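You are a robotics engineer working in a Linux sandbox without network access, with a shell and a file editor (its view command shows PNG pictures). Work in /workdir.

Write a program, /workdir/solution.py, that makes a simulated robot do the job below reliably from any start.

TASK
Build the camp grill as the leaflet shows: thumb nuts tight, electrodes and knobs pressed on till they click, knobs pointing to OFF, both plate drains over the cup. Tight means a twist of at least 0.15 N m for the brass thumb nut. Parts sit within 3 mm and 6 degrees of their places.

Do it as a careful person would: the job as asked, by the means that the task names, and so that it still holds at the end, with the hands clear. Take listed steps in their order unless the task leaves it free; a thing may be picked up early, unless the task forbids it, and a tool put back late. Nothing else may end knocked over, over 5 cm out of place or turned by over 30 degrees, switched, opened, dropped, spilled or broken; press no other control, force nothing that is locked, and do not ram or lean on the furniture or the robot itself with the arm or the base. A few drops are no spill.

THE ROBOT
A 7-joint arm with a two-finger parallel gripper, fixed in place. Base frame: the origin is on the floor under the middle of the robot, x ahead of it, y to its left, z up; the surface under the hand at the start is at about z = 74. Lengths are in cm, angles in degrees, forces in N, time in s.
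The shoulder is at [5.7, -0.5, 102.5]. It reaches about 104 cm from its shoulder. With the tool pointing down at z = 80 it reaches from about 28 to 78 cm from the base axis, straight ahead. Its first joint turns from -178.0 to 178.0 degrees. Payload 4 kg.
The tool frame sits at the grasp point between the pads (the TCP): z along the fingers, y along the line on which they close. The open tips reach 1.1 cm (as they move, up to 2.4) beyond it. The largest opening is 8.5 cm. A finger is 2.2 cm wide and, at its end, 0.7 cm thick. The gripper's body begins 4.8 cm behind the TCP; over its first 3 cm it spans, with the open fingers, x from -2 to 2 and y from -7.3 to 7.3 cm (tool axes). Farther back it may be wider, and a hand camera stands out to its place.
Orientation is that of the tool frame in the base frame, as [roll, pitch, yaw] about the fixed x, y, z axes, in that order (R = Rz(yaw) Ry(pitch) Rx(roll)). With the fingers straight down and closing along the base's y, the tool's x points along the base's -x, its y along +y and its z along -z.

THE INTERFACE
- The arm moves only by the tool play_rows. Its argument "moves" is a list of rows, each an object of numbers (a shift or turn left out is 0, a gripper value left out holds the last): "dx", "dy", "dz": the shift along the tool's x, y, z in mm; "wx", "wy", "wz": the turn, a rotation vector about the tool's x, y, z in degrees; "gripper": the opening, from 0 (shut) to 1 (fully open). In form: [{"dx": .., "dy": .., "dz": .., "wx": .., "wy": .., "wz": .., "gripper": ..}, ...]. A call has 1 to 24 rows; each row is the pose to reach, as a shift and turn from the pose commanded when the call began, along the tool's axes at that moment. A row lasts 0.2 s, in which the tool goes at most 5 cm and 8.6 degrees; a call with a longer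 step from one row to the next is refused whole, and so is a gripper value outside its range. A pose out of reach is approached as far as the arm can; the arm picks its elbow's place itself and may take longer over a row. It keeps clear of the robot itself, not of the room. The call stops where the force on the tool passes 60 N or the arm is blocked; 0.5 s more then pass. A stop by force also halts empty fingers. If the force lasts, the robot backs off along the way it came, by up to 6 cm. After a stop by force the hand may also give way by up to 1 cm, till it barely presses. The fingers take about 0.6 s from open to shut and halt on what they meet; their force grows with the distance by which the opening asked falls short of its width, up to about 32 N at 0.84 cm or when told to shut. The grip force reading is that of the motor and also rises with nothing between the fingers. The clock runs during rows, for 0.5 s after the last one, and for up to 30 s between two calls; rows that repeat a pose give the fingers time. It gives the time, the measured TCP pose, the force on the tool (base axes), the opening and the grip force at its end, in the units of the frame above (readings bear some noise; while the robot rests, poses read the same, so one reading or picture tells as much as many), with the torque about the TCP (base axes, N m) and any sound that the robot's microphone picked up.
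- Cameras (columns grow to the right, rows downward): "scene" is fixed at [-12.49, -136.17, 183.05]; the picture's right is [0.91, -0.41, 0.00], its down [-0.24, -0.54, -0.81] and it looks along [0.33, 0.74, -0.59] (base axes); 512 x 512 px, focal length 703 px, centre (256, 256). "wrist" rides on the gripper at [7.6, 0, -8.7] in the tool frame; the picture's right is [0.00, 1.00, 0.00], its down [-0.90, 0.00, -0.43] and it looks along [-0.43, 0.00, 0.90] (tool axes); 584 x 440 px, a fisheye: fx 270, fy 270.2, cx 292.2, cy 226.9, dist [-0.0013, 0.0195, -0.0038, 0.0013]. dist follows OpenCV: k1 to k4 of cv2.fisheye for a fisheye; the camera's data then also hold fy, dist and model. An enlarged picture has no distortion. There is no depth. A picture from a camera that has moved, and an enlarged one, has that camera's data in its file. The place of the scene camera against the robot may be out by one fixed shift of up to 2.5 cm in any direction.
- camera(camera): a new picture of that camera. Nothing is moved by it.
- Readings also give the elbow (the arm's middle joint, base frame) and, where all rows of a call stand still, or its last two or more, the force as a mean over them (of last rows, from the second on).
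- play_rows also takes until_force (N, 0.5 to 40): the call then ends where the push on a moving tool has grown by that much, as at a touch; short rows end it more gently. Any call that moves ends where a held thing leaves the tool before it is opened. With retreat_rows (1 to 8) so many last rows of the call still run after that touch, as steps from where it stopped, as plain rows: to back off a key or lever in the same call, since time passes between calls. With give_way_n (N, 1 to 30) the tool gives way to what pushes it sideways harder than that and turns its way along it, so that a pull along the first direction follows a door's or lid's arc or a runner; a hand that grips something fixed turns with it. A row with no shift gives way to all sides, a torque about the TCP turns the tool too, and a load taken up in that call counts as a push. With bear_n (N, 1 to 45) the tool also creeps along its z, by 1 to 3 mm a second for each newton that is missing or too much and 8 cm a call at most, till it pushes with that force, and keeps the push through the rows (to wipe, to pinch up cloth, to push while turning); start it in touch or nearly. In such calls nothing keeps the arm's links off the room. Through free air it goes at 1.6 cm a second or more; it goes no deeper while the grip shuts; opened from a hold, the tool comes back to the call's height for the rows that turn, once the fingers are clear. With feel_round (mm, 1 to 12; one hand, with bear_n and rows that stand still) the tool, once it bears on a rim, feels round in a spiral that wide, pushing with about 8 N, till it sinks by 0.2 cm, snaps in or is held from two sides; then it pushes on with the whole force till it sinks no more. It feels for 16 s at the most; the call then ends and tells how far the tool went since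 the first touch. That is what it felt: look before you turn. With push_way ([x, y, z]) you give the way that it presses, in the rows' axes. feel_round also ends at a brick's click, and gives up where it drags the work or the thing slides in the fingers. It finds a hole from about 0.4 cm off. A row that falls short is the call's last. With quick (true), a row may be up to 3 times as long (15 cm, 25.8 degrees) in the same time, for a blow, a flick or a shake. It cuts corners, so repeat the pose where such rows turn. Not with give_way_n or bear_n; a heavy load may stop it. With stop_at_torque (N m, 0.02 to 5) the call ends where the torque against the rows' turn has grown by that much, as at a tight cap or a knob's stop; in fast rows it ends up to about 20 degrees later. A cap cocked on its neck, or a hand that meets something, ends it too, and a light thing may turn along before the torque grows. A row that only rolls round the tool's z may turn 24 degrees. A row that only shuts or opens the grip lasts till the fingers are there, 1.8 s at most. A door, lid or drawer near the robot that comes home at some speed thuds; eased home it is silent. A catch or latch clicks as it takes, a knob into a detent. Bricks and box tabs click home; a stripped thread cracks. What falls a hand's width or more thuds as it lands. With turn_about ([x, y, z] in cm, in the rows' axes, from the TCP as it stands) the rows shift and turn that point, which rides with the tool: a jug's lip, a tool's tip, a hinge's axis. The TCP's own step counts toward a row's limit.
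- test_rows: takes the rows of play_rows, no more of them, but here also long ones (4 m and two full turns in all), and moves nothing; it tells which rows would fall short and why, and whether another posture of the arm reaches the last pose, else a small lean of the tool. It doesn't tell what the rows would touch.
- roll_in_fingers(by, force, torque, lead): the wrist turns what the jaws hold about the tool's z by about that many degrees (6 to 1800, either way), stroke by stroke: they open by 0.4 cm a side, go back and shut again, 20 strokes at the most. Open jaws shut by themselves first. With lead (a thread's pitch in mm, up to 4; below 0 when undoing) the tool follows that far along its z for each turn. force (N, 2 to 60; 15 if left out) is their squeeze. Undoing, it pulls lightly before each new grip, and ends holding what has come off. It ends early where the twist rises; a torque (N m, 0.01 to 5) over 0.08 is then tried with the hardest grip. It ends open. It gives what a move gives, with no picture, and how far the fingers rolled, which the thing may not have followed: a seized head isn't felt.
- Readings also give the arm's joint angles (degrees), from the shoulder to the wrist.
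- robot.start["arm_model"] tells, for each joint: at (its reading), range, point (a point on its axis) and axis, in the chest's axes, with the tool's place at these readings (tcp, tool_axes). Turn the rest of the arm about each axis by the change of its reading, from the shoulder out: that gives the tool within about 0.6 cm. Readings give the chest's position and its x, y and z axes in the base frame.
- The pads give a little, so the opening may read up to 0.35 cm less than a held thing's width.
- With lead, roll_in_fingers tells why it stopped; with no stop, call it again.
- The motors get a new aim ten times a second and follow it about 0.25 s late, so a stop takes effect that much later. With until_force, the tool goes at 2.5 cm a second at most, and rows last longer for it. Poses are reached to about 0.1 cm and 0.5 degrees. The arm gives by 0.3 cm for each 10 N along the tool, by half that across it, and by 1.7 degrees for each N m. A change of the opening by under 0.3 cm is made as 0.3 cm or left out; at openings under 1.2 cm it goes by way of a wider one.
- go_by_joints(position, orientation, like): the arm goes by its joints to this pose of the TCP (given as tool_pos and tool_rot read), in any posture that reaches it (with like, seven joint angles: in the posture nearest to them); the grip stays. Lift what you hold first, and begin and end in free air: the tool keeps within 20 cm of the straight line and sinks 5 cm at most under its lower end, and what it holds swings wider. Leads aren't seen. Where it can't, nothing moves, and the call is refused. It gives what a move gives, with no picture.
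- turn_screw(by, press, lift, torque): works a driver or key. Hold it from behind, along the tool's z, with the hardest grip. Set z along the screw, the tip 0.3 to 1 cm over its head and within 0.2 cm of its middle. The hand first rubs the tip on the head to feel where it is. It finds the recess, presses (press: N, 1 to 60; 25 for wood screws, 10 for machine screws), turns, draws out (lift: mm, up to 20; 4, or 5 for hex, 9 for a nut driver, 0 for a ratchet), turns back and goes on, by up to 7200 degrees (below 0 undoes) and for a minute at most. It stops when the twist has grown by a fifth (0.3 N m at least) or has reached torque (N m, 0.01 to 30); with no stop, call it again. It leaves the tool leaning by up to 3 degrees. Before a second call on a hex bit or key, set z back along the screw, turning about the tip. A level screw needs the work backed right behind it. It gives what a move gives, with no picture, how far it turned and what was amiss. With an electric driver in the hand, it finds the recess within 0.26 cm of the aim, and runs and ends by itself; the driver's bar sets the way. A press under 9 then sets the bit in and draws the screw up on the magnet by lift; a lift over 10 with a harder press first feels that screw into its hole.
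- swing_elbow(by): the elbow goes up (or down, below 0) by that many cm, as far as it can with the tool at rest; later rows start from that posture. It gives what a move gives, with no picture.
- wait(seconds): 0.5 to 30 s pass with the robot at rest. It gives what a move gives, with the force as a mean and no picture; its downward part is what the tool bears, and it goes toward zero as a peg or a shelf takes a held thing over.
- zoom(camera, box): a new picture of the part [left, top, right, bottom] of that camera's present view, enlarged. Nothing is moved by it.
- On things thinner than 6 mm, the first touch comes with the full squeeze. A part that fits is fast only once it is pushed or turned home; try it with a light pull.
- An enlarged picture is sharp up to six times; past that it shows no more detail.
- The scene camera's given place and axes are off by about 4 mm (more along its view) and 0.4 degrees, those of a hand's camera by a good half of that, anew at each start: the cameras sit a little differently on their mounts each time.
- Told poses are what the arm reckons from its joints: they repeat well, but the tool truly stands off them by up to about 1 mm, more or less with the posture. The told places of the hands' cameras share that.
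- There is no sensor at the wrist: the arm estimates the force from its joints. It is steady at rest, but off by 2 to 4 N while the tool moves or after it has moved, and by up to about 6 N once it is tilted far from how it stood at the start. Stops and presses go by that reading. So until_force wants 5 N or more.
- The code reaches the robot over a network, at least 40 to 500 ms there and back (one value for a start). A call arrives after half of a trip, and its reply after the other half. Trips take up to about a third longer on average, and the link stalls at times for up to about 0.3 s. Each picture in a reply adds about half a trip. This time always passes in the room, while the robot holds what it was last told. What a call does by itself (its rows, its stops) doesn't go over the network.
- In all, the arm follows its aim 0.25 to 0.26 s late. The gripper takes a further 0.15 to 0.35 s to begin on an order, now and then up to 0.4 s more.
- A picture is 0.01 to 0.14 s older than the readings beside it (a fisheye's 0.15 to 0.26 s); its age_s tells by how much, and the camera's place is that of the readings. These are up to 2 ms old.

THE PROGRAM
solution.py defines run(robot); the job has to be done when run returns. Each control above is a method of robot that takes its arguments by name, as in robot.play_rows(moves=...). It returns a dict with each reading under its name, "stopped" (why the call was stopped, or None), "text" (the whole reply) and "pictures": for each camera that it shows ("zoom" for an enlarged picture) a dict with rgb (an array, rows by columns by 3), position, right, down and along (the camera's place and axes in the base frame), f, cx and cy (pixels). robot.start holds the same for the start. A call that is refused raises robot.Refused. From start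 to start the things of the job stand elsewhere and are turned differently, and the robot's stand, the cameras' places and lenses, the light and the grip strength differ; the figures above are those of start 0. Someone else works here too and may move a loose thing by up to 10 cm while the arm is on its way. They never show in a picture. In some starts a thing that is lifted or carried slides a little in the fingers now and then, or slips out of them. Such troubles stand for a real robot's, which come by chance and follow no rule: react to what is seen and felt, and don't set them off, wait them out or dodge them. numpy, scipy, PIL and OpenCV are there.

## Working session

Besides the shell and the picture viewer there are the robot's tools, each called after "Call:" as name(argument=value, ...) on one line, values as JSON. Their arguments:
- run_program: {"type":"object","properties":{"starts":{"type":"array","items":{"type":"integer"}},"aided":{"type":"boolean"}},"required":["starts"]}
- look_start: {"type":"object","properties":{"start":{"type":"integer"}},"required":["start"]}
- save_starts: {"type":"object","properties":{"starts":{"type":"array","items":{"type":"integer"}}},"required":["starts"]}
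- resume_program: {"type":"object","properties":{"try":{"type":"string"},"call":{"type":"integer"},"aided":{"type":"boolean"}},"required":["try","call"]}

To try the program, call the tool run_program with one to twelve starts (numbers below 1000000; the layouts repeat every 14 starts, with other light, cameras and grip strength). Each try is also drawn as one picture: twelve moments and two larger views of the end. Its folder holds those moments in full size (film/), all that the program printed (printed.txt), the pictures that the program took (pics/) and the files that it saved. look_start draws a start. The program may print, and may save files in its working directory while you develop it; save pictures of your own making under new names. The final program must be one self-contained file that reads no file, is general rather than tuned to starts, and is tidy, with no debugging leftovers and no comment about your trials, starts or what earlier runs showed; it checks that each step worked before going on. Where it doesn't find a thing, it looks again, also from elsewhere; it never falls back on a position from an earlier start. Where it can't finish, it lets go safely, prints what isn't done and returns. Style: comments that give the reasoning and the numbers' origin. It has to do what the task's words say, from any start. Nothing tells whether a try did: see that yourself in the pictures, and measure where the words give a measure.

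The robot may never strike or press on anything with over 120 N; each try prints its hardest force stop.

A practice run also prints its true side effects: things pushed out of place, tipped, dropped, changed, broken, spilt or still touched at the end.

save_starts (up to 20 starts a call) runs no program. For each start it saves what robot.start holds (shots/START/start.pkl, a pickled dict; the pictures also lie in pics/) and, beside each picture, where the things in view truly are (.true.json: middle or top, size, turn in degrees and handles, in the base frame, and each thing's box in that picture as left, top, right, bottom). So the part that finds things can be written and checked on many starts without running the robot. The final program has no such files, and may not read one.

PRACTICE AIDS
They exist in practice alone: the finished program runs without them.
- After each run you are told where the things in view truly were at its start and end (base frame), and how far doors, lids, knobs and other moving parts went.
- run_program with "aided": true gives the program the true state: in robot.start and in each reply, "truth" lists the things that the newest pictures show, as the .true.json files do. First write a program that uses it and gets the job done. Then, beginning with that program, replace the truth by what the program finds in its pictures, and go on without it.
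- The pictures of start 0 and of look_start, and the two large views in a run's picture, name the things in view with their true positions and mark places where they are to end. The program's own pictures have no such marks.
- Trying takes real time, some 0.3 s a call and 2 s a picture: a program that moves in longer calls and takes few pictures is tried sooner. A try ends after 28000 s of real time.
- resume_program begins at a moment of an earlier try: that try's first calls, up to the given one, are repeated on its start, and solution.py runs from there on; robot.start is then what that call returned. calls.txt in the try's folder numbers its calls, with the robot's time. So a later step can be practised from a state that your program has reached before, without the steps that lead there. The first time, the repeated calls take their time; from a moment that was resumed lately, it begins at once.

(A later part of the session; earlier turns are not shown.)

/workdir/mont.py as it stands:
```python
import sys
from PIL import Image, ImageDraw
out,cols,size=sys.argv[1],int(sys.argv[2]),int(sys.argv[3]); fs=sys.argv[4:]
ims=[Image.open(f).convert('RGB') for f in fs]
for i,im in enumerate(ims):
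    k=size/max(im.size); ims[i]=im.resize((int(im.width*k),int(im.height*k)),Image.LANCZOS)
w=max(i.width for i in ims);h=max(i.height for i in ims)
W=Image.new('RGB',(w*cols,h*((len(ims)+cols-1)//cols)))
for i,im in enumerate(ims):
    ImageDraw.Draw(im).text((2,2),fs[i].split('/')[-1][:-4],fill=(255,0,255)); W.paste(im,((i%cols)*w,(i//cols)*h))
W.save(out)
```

```bash
cd /workdir && cat src/g_search.py; sort /tmp/a.txt /tmp/b.txt
```

```text
# ---------------------------------------------------------------- finding a fallen part, however it lies

def sphere(count):
    """Evenly spread directions, a golden angle apart."""
    z, turn = 1 - (2 * np.arange(count) + 1) / count, 2.39996 * np.arange(count)
    return np.c_[np.sqrt(1 - z * z) * np.cos(turn), np.sqrt(1 - z * z) * np.sin(turn), z]


def lattice(step, *halves):
    return step * np.array(list(itertools.product(*(np.arange(-round(half / step), round(half / step) + 1) for half in halves))))


ASPECTS, SLANTS, SAMPLES = sphere(300), 12, 48
CHANCE = 0.25  # the share of a wrong outline that happens to lie on edges
# Only its ports tell a burner's top from its underside.
PORT_SPOTS = np.array([apply(T, 0.02 * EZ) for T in PORTS])
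CLOSE_SIGNS = {**SIGNS, 'burner': [('hole', PORT_SPOTS), ('~hole', PORT_SPOTS * (1, 1, -1))], 'electrode': []}


@functools.lru_cache(16)
def aspects(kind):
    """For each of the ASPECTS: some points on the edges that show from there, their tangents, and the edges' whole length."""
    shape, samples, lengths = SHAPES[kind], [], []
    for direction in ASPECTS:
        eye = shape.middle + direction * (14 + shape.radius)
        index = shape.facing(eye)
        index = index[~shape.hides(shape.points[index], eye)]
        length = np.cumsum(shape.weights[index] * np.linalg.norm(np.cross(shape.tangents[index], direction), axis=1))
        samples.append(index[np.searchsorted(length, (np.arange(SAMPLES) + 0.5) / SAMPLES * length[-1])])
        lengths.append(length[-1] * shape.spacing)
    return (shape.points - shape.middle).astype(np.float32)[samples], shape.tangents.astype(np.float32)[samples], np.float32(lengths)


class Traces:
    """The edges of an enlarged picture that no known thing explains, with the distance to the nearest one of each slant."""

    def __init__(self, picture, world, kind):
        self.picture, self.kind = picture, kind
        gx, gy = picture.slopes
        rows, columns = np.indices(gx.shape[:2])
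        # Grain and shadows are put down: an edge counts in full only next to the part's own colour.
        own = cv2.dilate(cv2.blur(picture.colours['brass' if kind == 'nut' else 'neutral'], (3, 3)), np.ones((7, 7)))
        weight = 20 * np.maximum(own, 0.4 * (kind != 'nut'))[..., None]
        self.found = cv2.Canny((gx * weight).astype(np.int16), (gy * weight).astype(np.int16), 20 * 1.6, 20 * 3.2, L2gradient=True) > 0
        self.found &= world.on_table(picture.on_level(np.stack([columns, rows], -1), world.level), 4)
        for shape, T, _ in picture.blockers[:1] + [(thing.shape, thing.pose, 0) for thing in world.all('leaflet')]:
            self.found &= ~covered_by(picture, shape, T, 5)
        self.slant = SLANTS * (0.5 + np.arctan2(2 * (gx * gy).sum(2), (gx * gx - gy * gy).sum(2)) / (2 * np.pi))
        for thing in world.things:
            picture.blockers[1:] = [(other.shape, other.pose, -0.02) for other in world.things if other is not thing]
            self.found &= ~self.along(Edges(thing.shape, thing.pose, picture, 0, 9999), thing.shape.spacing, 0.2)
        picture.blockers[1:] = [(other.shape, other.pose, 0.03) for other in world.things]
        self.distance = np.array([cv2.distanceTransform((~self.found | (np.abs(wrap(self.slant - k, SLANTS)) > 1.3)).astype(np.uint8),
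                                                        cv2.DIST_L2, 3) for k in range(SLANTS)])
        self.distance[:, [0, -1]] = self.distance[:, :, [0, -1]] = 999

    def along(self, edges, spacing, width, chosen=True):
        """A mask of the pixels that lie on a band along one of the chosen model edges and share its slant."""
        bands, tangents = np.zeros((SLANTS, *self.slant.shape), np.uint8), edges.across[:, ::-1] * (-1, 1)
        ends = np.rint(edges.pixels[:, None] + 0.6 * spacing * edges.scale * np.stack([tangents, -tangents], 1)).astype(np.int32)
        slants = SLANTS * np.arctan2(tangents[:, 1], tangents[:, 0]) / np.pi
        for k, band in enumerate(bands):
            cv2.polylines(band, ends[chosen & (np.abs(wrap(slants - k, SLANTS)) < 2)], False, 1, int(2.5 + width * edges.scale))
        return np.take_along_axis(bands, np.rint(self.slant).astype(int)[None] % SLANTS, 0)[0] > 0

    def scale(self, points):
        return self.picture.focal[0] / apply(inv(self.picture.pose), points)[..., 2].clip(3)

    def amount(self, points, radius):
        """The length of the edges within a radius of each point."""
        total, scales = cv2.integral(self.found.astype(np.uint8)), self.scale(points)
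        (x0, y0), (x1, y1) = ((self.picture.pixel(points) + s * scales[:, None] * radius).clip(0, self.found.shape[::-1]).astype(int).T
                              for s in (-1, 1))
        return (total[y1, x1] - total[y0, x1] - total[y1, x0] + total[y0, x0]) / scales

    def outlines(self, turns, middles):
        """For many poses at once: the slants, rows and columns of points on the part's edges, and the length of those."""
        (points, tangents, lengths), picture = aspects(self.kind), self.picture
        axes = picture.pose[:3, :3]
        aspect = (((picture.eye - middles)[..., None, :] @ turns)[:, 0] @ ASPECTS.T).argmax(1)
        to_camera = np.float32(turns.transpose(0, 2, 1) @ axes)
        q, t = points[aspect] @ to_camera + np.float32((middles - picture.eye) @ axes)[..., None, :], tangents[aspect] @ to_camera
        u, v = (q[..., i] / q[..., 2].clip(1) for i in (0, 1))
        slants = np.rint(SLANTS / np.pi * np.arctan2(t[..., 1] - v * t[..., 2], t[..., 0] - u * t[..., 2])).astype(int) % SLANTS
        return slants, picture.centre[1] + picture.focal[1] * v, picture.centre[0] + picture.focal[0] * u, lengths[aspect]

    def match(self, turns, middles, blur):
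        slants, *places, lengths = self.outlines(turns, middles)
        rows, columns = ((place + 0.5).clip(0, size - 1).astype(int) for place, size in zip(places, self.found.shape))
        return (np.maximum(0, 1 - self.distance[slants, rows, columns] / (1.5 + blur * self.scale(middles[:, None]))).mean(1) - CHANCE) * lengths

    def match_round(self, turns, anchor, shifts, step):
        """The same for each turn at each of some shifts from an anchor; these are small enough to only slide the outline about."""
        cell = step * self.scale(anchor)
        moves = np.rint((self.picture.pixel(anchor + shifts) - self.picture.pixel(anchor)) / cell).astype(int).clip(-15, 15)
        half = np.abs(moves).max()
        rows, columns = (np.arange(0, size - 0.5, cell).round().astype(int) for size in self.found.shape)
        maps = (5.4 * (1 - self.distance[:, rows][:, :, columns] / (1.5 + 1.3 * cell))).clip(0).astype(np.uint8)  # 48 fives fit a byte
        windows = np.lib.stride_tricks.sliding_window_view(np.pad(maps, [(0, 0)] + [(2 * half + 1,) * 2] * 2), (2 * half + 1,) * 2, (1, 2))
        slants, *places, lengths = self.outlines(turns, anchor)
        rows, columns = ((place / cell + half + 1.5).clip(0, size - 1).astype(int) for place, size in zip(places, windows.shape[1:]))
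        total = windows[slants, rows, columns].sum(1, dtype=np.uint8)[:, moves[:, 1] + half, moves[:, 0] + half]
        return (total / np.float32(5 * SAMPLES) - CHANCE) * lengths[:, None]

    def evidence(self, T):
        """The edges that the part explains in this pose, less a share of those that it lacks, against the usual length of its edges."""
        shape = SHAPES[self.kind]
        edges = Edges(shape, T, self.picture, 0, 9999)
        explained = (self.found & self.along(edges, shape.spacing, 0.06, edges.support() > 0.35)).sum() / edges.scale
        return (explained - 0.3 * shape.spacing * edges.weights @ (1 - edges.support())) / aspects(self.kind)[2].mean()


def anchors(traces, relief, radius, spacing, middle, span):
    """The points of a lattice, on or just over the relief, round which the pictures show most unexplained edges."""
    points = np.array([(*(middle[:2] + xy), relief.level + z) for xy in lattice(spacing, span, span)
                       for z in np.arange(0.3 + 0.35 * spacing, 12, 0.7 * spacing)])
    disc = np.concatenate([circle(0, 0, 0, share * (radius + 0.35 * spacing), 12) for share in (0, 0.5, 1)])
    points = points[[relief.above(point + disc, 1.6) < min(radius, 6) + 0.35 * spacing for point in points]]
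    amount = np.mean([np.sqrt(np.minimum(trace.amount(points, radius + 0.3 * spacing) / radius, 12)) for trace in traces], axis=0)
    best = np.argsort(-amount)[:60]
    return points[best[amount[best] > 1]]


def distinct(scores, turns, middles, radius, apart, most, share):
    """The best few of many poses that differ from each other; no one place gets more than a share of them."""
    spots = middles[:, None] + turns.transpose(0, 2, 1)[:, 1:] * radius * [[0.4], [0.7]]
    free, chosen = np.ones(len(scores), bool), []
    while free.any() and len(chosen) < most:
        chosen.append(np.flatnonzero(free)[scores[free].argmax()])
        free &= np.linalg.norm(spots - spots[chosen[-1]], axis=2).max(1) > apart
        same_place = np.linalg.norm(middles - middles[chosen[-1]], axis=1) < 3
        if same_place[chosen].sum() >= share * most:
            free &= ~same_place
    return turns[chosen], middles[chosen]


def search(kind, pictures, world, middle, span, expected=None):
    """Things of a kind within `span` of a point, as (evidence, thing), the best first; an expected pose wins a close call.

    Turns 15 degrees apart are tried on a lattice about as coarse; the best are jiggled uphill with ever less blur, and then fitted.
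    """
    shape, rng = SHAPES[kind], np.random.default_rng(0)
    traces = [Traces(picture, world, kind) for picture in coloured(pictures, world.wood)]
    step = min(0.14 * shape.radius, 1.0)
    spacing = min(11 * step, 7)
    shifts = lattice(step, spacing / 2, spacing / 2, 0.35 * spacing)
    turns = np.array([align(EZ, up) @ rot(EZ, spin) for up in sphere(170) for spin in np.arange(0, 360 / TWINS.get(kind, 1), 15)])
    alike = np.reshape([thing.middle for thing in world.things if thing.kind.split()[-1] == kind.split()[-1]], (-1, 1, 3))

    def possible(points):
        """Which middles are over the table, and not those of a part that is listed already."""
        return (np.linalg.norm(points - alike, axis=-1) > 1.3).all(0) & (apply(inv(world.edge), points)[..., 1] > -0.2)

    tried, relief, share = [], world.relief(), 1 if span < 10 else 0.35
    for anchor in anchors(traces, relief, shape.radius, spacing, middle, span):
        scores = sum(trace.match_round(turns, anchor, shifts, step) for trace in traces)
        best = np.argsort(-scores.max(1))[:150]
        tried.append((scores[best].max(1), turns[best], anchor + shifts[scores[best].argmax(1)]))
    if not tried:
        return []
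    scores, turns, middles = (np.concatenate(x) for x in zip(*tried))
    for size, count in ((1, 300), (0.6, 150), (0.35, 60), (0.2, 30), (0.1, 15)):
        turns, middles = distinct(np.where(possible(middles), scores, -99), turns, middles, shape.radius, 1.5 * step, count, share)
        for _ in range(4):
            jiggle = size * rng.normal(size=(len(turns), 20, 6)) * np.linspace(0, 1, 20)[:, None]
            turns = Rotation.from_rotvec(9 * jiggle[..., 3:].reshape(-1, 3), degrees=True).as_matrix() @ np.repeat(turns, 20, 0)
            middles = (middles[:, None] + 0.6 * step * jiggle[..., :3]).reshape(-1, 3)
            scores = sum(trace.match(turns, middles, 1.3 * step * size) for trace in traces)
            best = scores.reshape(-1, 20).argmax(1) + np.arange(0, len(turns), 20)
            scores, turns, middles = scores[best], turns[best], middles[best]

    def weighed(R, place):
        thing = Thing(kind, fit(shape, pose(R, place - R @ shape.middle), pictures, np.diag([0.3 * step] * 3 + [3] * 3))[0])
        signs = signs_shown(thing, pictures, CLOSE_SIGNS) / 0.6 ** len(CLOSE_SIGNS.get(kind, ()))  # hidden signs count as 1
        afloat = ramp(relief.above(apply(thing.pose, thing_cloud(kind)), 0.8), 1.5, 3)  # a stand that is not on the maps is lower
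        sunk = ramp(world.level - thing.corners[:, 2].min(), 0.7, 1.5)  # depth is told to about 0.5 cm
        return np.mean([trace.evidence(thing.pose) for trace in traces]) * np.sqrt(signs) * (1 - afloat) * (1 - sunk), thing

    found = [weighed(*guess) for guess in zip(*distinct(scores, turns, middles, shape.radius, 2 * step, 8, share))]
    # Most parts look much the same after a half turn about one of their axes.
    best = max(found, key=lambda x: x[0])[1]
    found += [weighed(best.pose[:3, :3] @ rot(axis, 180), best.middle) for axis in np.eye(3)]
    if expected is not None:
        evidence, thing = weighed(expected[:3, :3], apply(expected, shape.middle))
        found.append((1.15 * evidence, thing))
    return sorted((x for x in found if possible(x[1].middle).all()), key=lambda x: -x[0])
38  39(0.6) 36(0.2) 11(xxx)  |  39(0.6) 36(0.2)  9(xxx)  |  39(0.6) 36(0.2)  9(xxx) 
39  43(0.2) 41(0.5) 11(xxx)  |  43(0.2) 41(0.5) 12(xxx)  |  43(0.2) 41(0.5) 13(xxx) 
40  36(0.3) 33(0.3)  6(xxx)  |  36(0.3) 33(0.3)  7(xxx)  |  36(0.3) 33(0.3)  3(xxx) 
41  36(0.5) 30(0.6) 10(xxx)  |  36(0.5) 30(0.6)  9(xxx)  |  36(0.5) 30(0.6)  9(xxx) 
42  37(0.1) 35(0.1)  9(xxx)  |  37(0.1) 35(0.1) 12(xxx)  |  36(0.1) 35(0.1) 12(xxx) 
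43  46(0.2) 38(0.2) 12(xxx)  |  46(0.2) 38(0.2) 13(xxx)  |  46(0.2) 38(0.2) 12(xxx) 
44  34(0.2) 33(0.0)  8(xxx)  |  34(0.2) 33(0.0)  7(xxx)  |  33(0.2) 33(0.0)  7(xxx) 
45  37(0.5) 36(0.4) 10(xxx)  |  38(0.5) 36(0.4)  9(xxx)  |  38(0.5) 36(0.4)  9(xxx) 
46  41(0.4) 39(0.3) 15(xxx)  |  41(0.4) 39(0.3) 11(xxx)  |  41(0.4) 39(0.3) 11(xxx) 
47  40(0.1) 33(0.2)  9(xxx)  |  40(0.1) 33(0.2)  9(xxx)  |  40(0.1) 33(0.2)  9(xxx) 
48  41(0.3) 28(0.3) 14(xxx)  |  42(0.3) 28(0.3) 17(xxx)  |  41(0.3) 28(0.3) 17(xxx) 
49  41(0.5) 39(0.1) 12(xxx)  |  41(0.5) 39(0.1) 16(xxx)  |  41(0.5) 39(0.1) 17(xxx) 
50  37(0.2) 36(0.2) 14(xxx)  |  37(0.2) 36(0.2)  9(xxx)  |  37(0.2) 36(0.2) 12(xxx) 
51  39(0.3) 39(0.1) 17(xxx)  |  39(0.3) 39(0.1) 18(xxx)  |  39(0.1) 39(0.3) 18(xxx) 
52  39(0.9) 38(0.6) 12(xxx)  |  38(1.0) 38(0.6) 16(xxx)  |  38(1.0) 38(0.6) 16(xxx) 
53  38(0.4) 37(0.7)  5(xxx)  |  38(0.4) 37(0.7)  4(xxx)  |  38(0.4) 37(0.7)  4(xxx) 
54  41(0.2) 35(0.1)  4(xxx)  |  41(0.2) 35(0.1)  5(xxx)  |  41(0.2) 35(0.1)  4(xxx) 
55  35(0.1) 31(0.1)  9(xxx)  |  35(0.1) 31(0.1) 10(xxx)  |  35(0.1) 31(0.1) 11(xxx) 
56  40(0.2) 38(0.2) 10(xxx)  |  40(0.2) 38(0.2) 10(xxx)  |  40(0.2) 38(0.2) 10(xxx) 
57  37(0.2) 35(0.2) 15(xxx)  |  37(0.2) 35(0.2) 14(xxx)  |  37(0.2) 35(0.2) 10(xxx) 
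58  36(0.1) 35(0.2)  8(xxx)  |  36(0.1) 35(0.2) 15(xxx)  |  36(0.1) 34(0.2) 15(xxx) 
59  40(0.3) 37(0.2)  4(xxx)  |  40(0.3) 37(0.2)  5(xxx)  |  40(0.3) 37(0.2)  4(xxx) 
60  36(0.4) 34(0.2)  4(xxx)  |  36(0.4) 34(0.2) 11(xxx)  |  36(0.4) 34(0.2) 11(xxx) 
61  34(0.3) 29(0.3) 12(xxx)  |  34(0.3) 28(0.3) 12(xxx)  |  34(0.3) 28(0.3) 13(xxx) 
62  36(0.1) 34(0.2) 14(xxx)  |  36(0.1) 35(0.2) 15(xxx)  |  36(0.1) 35(0.2) 15(xxx) 
63  38(0.2) 33(0.2)  9(xxx)  |  38(0.2) 33(0.2) 16(xxx)  |  38(0.2) 33(0.2) 15(xxx) 
64  29(0.3) 27(0.4) 14(xxx)  |  29(0.3) 27(0.4) 13(xxx)  |  29(0.3) 27(0.4) 13(xxx) 
65  43(0.3) 42(0.3)  8(xxx)  |  43(0.3) 42(0.3) 16(xxx)  |  43(0.3) 42(0.3) 15(xxx) 
66  38(0.6) 30(0.5) 11(xxx)  |  37(0.9) 30(0.5) 11(xxx)  |  37(0.9) 30(0.5) 11(xxx) 
67  40(0.4) 39(0.7)  7(xxx)  |  40(0.4) 39(0.7) 13(xxx)  |  40(0.4) 39(0.7) 13(xxx) 
68  45(0.2) 38(0.2)  6(xxx)  |  45(0.2) 38(0.2)  4(xxx)  |  45(0.2) 38(0.2)  4(xxx) 
69  40(0.2) 35(0.3) 12(xxx)  |  40(0.2) 36(0.3) 11(xxx)  |  39(0.2) 36(0.3)  9(xxx) 
70  44(0.1) 36(0.1) 15(xxx)  |  44(0.1) 36(0.1) 16(xxx)  |  44(0.1) 36(0.1) 16(xxx) 
71  32(0.3) 30(0.2)  8(xxx)  |  32(0.3) 30(0.2)  7(xxx)  |  32(0.3) 30(0.2)  7(xxx) 
72  44(0.3) 41(0.4) 18(xxx)  |  44(0.3) 41(0.4) 15(xxx)  |  44(0.3) 41(0.4)  5(xxx) 
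73  41(0.4) 34(0.3)  8(xxx)  |  41(0.4) 34(0.3)  8(xxx)  |  41(0.4) 34(0.3)  8(xxx) 
75  32(0.5) 29(0.3) 13(xxx)  |  32(0.5) 29(0.3) 14(xxx)  |  32(0.5) 29(0.3) 13(xxx) 
```

```bash
cd /workdir && python3 mont.py pics/m.jpg 1 1300 runs/045_start76/s0061_wide.jpg runs/045_start76/s0067_close.jpg runs/045_start76/s0083_close.jpg; python3 -c "
from PIL import Image; print(Image.open('/workdir/pics/m.jpg').size)"; cat vs.py
```

```text
(1200, 800)
import cv2,sys,numpy as np
ims=[cv2.imread('runs/038_start'+f+'.jpg' if f[0].isdigit() and f[2]=='/' else 'runs/'+f+'.jpg') for f in sys.argv[1:]]
w=max(a.shape[1] for a in ims); im=np.concatenate([np.pad(x,((0,0),(0,w-x.shape[1]),(0,0))) for x in ims])
k=min(1,1400/im.shape[0]); cv2.imwrite('pics/m.jpg',cv2.resize(im,None,fx=k,fy=k,interpolation=cv2.INTER_AREA))Traceback (most recent call last):
  File "/workdir/mont.py", line 4, in <module>
    ims=[Image.open(f).convert('RGB') for f in fs]
         ~~~~~~~~~~^^^
    fp = builtins.open(filename, "rb")
FileNotFoundError: [Errno 2] No such file or directory: 'runs/045_start76/s0083_close.jpg'
```

```bash
cd /workdir && sleep 45; sort /tmp/a.txt /tmp/b.txt | tail -5; python3 vs.py 045_start76/s0061_wide 045_start76/s0067_close 045_start76/s0073_close
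```

```text
73  41(0.4) 34(0.3)  8(xxx)  |  41(0.4) 34(0.3)  8(xxx)  |  41(0.4) 34(0.3)  8(xxx) 
74  45(0.1) 39(0.1) 14(xxx)  |  45(0.1) 39(0.1)  7(xxx)  |  45(0.2) 39(0.1)  7(xxx) 
75  32(0.5) 29(0.3) 13(xxx)  |  32(0.5) 29(0.3) 14(xxx)  |  32(0.5) 29(0.3) 13(xxx) 
76  31(0.0) 14(1.6)  9(xxx)  |  31(0.0) 27(0.1)  9(xxx)  |  31(0.0) 27(0.1) 14(xxx) 
77  37(0.1) 36(0.3) 10(xxx)  |  38(0.1) 36(0.3) 10(xxx)  |  38(0.1) 36(0.3) 10(xxx) 
```

View /workdir/pics/m.jpg

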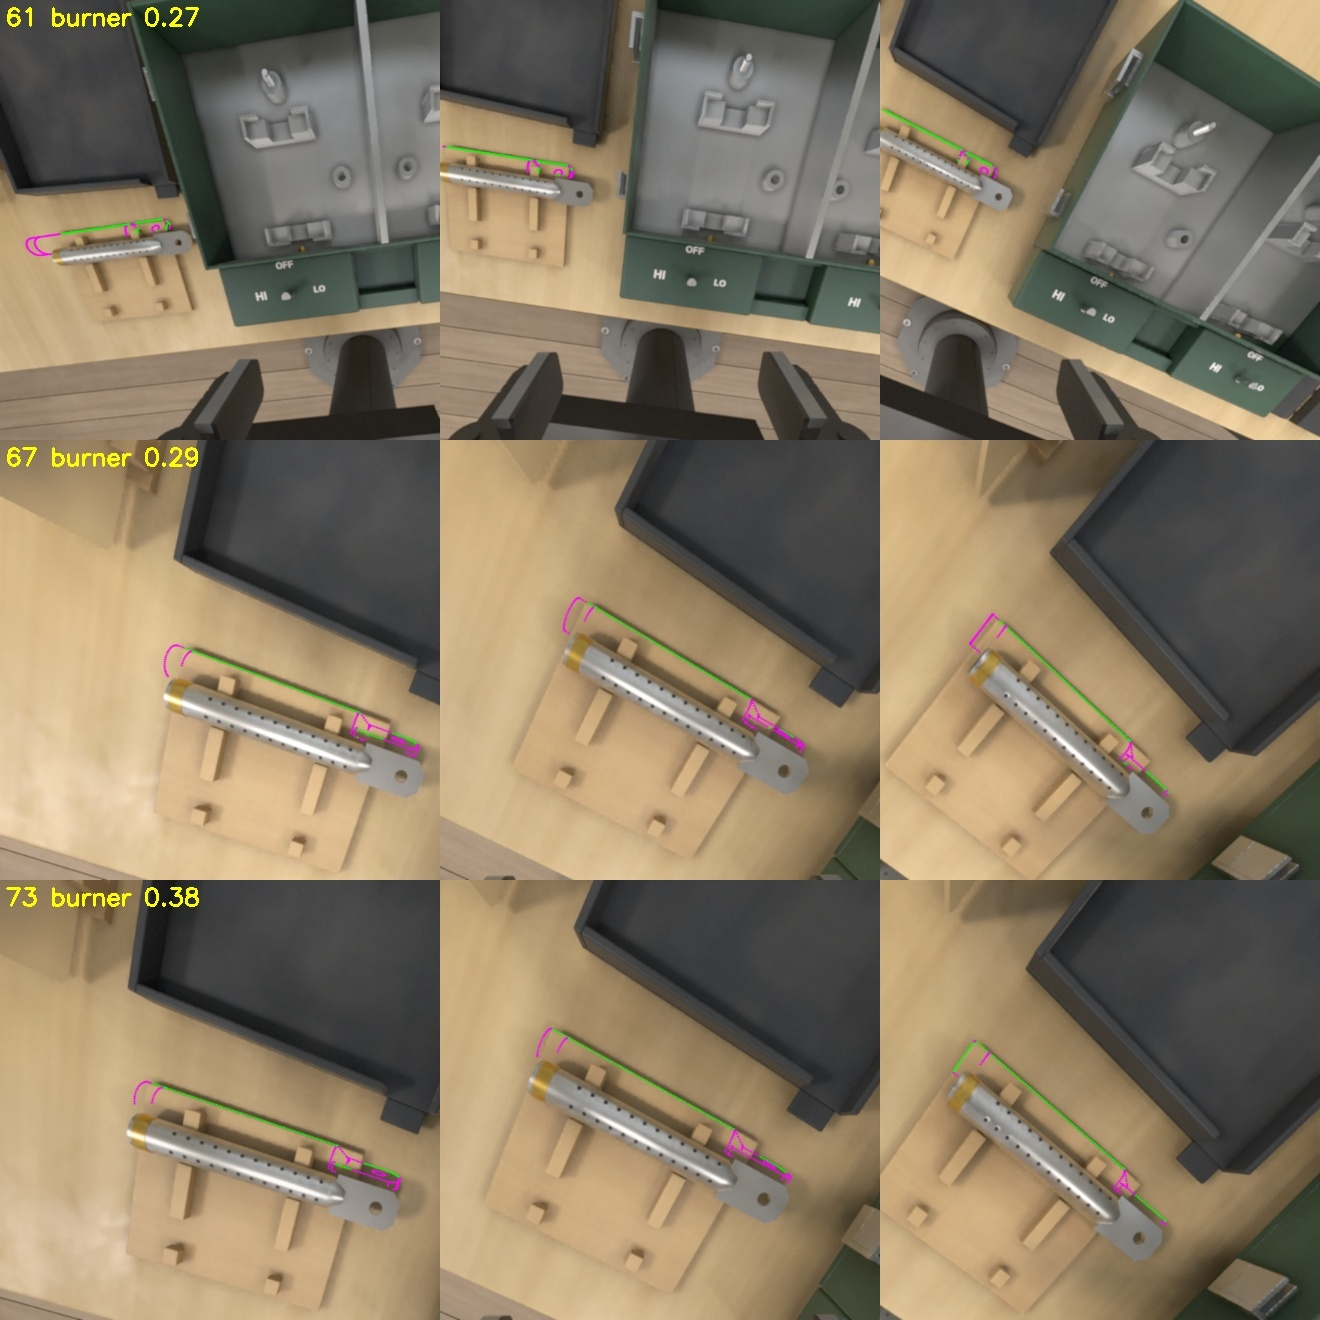

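```bash
cd /workdir && ls && wc -l src/* && cat /tmp/bash_jobs.1000/0502915aded7/stdout | tail -30
```

```text
W0.pkl
W1.pkl
W10.pkl
W11.pkl
W12.pkl
W13.pkl
W2.pkl
W3.pkl
W4.pkl
W5.pkl
W6.pkl
W7.pkl
W8.pkl
W9.pkl
__pycache__
anom.py
base.py
box_fit.pkl
build.py
cal14.pkl
dev.py
drops.py
e1.py
e2.py
e3.py
e4.py
e5.py
e6.py
edit.py
f.sh
fixed.pkl
harness.py
lg.sh
mbox.py
mont.py
mparts.py
o1.txt
o2.txt
old_kin.py
pics
probe1.py
probe2.py
probe3.py
probe4.py
probe5.py
probe6.py
probe7.py
probe8.py
probe_drop.py
probe_part.py
runs
shots
solution.py
src
src_v1
src_v2
src_v3
src_v4
src_v5
src_v6
src_v7
start0
t.py
t0.py
t2.py
tfake.py
tfind.py
tfits.py
tguard.py
tlast.py
tmap.py
tplan.py
track.py
track2.py
tri.py
tright.py
troute.py
tsearch.py
tsight.py
tsr.py
tsurv.py
tsurv2.py
tsurv3.py
tsurv4.py
ttab.py
ttow.py
ttow2.py
tw.py
view.py
vs.py
world0.pkl
world1.pkl
world10.pkl
world11.pkl
world12.pkl
world13.pkl
world2.pkl
world3.pkl
world4.pkl
world5.pkl
world6.pkl
world7.pkl
world8.pkl
world9.pkl
   417 src/a_geometry.py
   159 src/b_shapes.py
   176 src/c_arm.py
   318 src/d_finder.py
   196 src/e_world.py
   194 src/f_plans.py
   188 src/g_search.py
   212 src/h_fallen.py
   688 src/i_job.py
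    18 src/z_run.py
  2566 total
48  41(0.3) 28(0.3) 14(xxx)  |  42(0.3) 28(0.3) 17(xxx)  |  41(0.3) 28(0.3) 17(xxx) 
49  41(0.5) 39(0.1) 12(xxx)  |  41(0.5) 39(0.1) 16(xxx)  |  41(0.5) 39(0.1) 17(xxx) 
50  37(0.2) 36(0.2) 14(xxx)  |  37(0.2) 36(0.2)  9(xxx)  |  37(0.2) 36(0.2) 12(xxx) 
51  39(0.3) 39(0.1) 17(xxx)  |  39(0.3) 39(0.1) 18(xxx)  |  39(0.1) 39(0.3) 18(xxx) 
52  39(0.9) 38(0.6) 12(xxx)  |  38(1.0) 38(0.6) 16(xxx)  |  38(1.0) 38(0.6) 16(xxx) 
53  38(0.4) 37(0.7)  5(xxx)  |  38(0.4) 37(0.7)  4(xxx)  |  38(0.4) 37(0.7)  4(xxx) 
54  41(0.2) 35(0.1)  4(xxx)  |  41(0.2) 35(0.1)  5(xxx)  |  41(0.2) 35(0.1)  4(xxx) 
55  35(0.1) 31(0.1)  9(xxx)  |  35(0.1) 31(0.1) 10(xxx)  |  35(0.1) 31(0.1) 11(xxx) 
56  40(0.2) 38(0.2) 10(xxx)  |  40(0.2) 38(0.2) 10(xxx)  |  40(0.2) 38(0.2) 10(xxx) 
57  37(0.2) 35(0.2) 15(xxx)  |  37(0.2) 35(0.2) 14(xxx)  |  37(0.2) 35(0.2) 10(xxx) 
58  36(0.1) 35(0.2)  8(xxx)  |  36(0.1) 35(0.2) 15(xxx)  |  36(0.1) 34(0.2) 15(xxx) 
59  40(0.3) 37(0.2)  4(xxx)  |  40(0.3) 37(0.2)  5(xxx)  |  40(0.3) 37(0.2)  4(xxx) 
60  36(0.4) 34(0.2)  4(xxx)  |  36(0.4) 34(0.2) 11(xxx)  |  36(0.4) 34(0.2) 11(xxx) 
61  34(0.3) 29(0.3) 12(xxx)  |  34(0.3) 28(0.3) 12(xxx)  |  34(0.3) 28(0.3) 13(xxx) 
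62  36(0.1) 34(0.2) 14(xxx)  |  36(0.1) 35(0.2) 15(xxx)  |  36(0.1) 35(0.2) 15(xxx) 
63  38(0.2) 33(0.2)  9(xxx)  |  38(0.2) 33(0.2) 16(xxx)  |  38(0.2) 33(0.2) 15(xxx) 
64  29(0.3) 27(0.4) 14(xxx)  |  29(0.3) 27(0.4) 13(xxx)  |  29(0.3) 27(0.4) 13(xxx) 
65  43(0.3) 42(0.3)  8(xxx)  |  43(0.3) 42(0.3) 16(xxx)  |  43(0.3) 42(0.3) 15(xxx) 
66  38(0.6) 30(0.5) 11(xxx)  |  37(0.9) 30(0.5) 11(xxx)  |  37(0.9) 30(0.5) 11(xxx) 
67  40(0.4) 39(0.7)  7(xxx)  |  40(0.4) 39(0.7) 13(xxx)  |  40(0.4) 39(0.7) 13(xxx) 
68  45(0.2) 38(0.2)  6(xxx)  |  45(0.2) 38(0.2)  4(xxx)  |  45(0.2) 38(0.2)  4(xxx) 
69  40(0.2) 35(0.3) 12(xxx)  |  40(0.2) 36(0.3) 11(xxx)  |  39(0.2) 36(0.3)  9(xxx) 
70  44(0.1) 36(0.1) 15(xxx)  |  44(0.1) 36(0.1) 16(xxx)  |  44(0.1) 36(0.1) 16(xxx) 
71  32(0.3) 30(0.2)  8(xxx)  |  32(0.3) 30(0.2)  7(xxx)  |  32(0.3) 30(0.2)  7(xxx) 
72  44(0.3) 41(0.4) 18(xxx)  |  44(0.3) 41(0.4) 15(xxx)  |  44(0.3) 41(0.4)  5(xxx) 
73  41(0.4) 34(0.3)  8(xxx)  |  41(0.4) 34(0.3)  8(xxx)  |  41(0.4) 34(0.3)  8(xxx) 
74  45(0.1) 39(0.1) 14(xxx)  |  45(0.1) 39(0.1)  7(xxx)  |  45(0.2) 39(0.1)  7(xxx) 
75  32(0.5) 29(0.3) 13(xxx)  |  32(0.5) 29(0.3) 14(xxx)  |  32(0.5) 29(0.3) 13(xxx) 
76  31(0.0) 14(1.6)  9(xxx)  |  31(0.0) 27(0.1)  9(xxx)  |  31(0.0) 27(0.1) 14(xxx) 
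77  37(0.1) 36(0.3) 10(xxx)  |  38(0.1) 36(0.3) 10(xxx)  |  38(0.1) 36(0.3) 10(xxx) 
```

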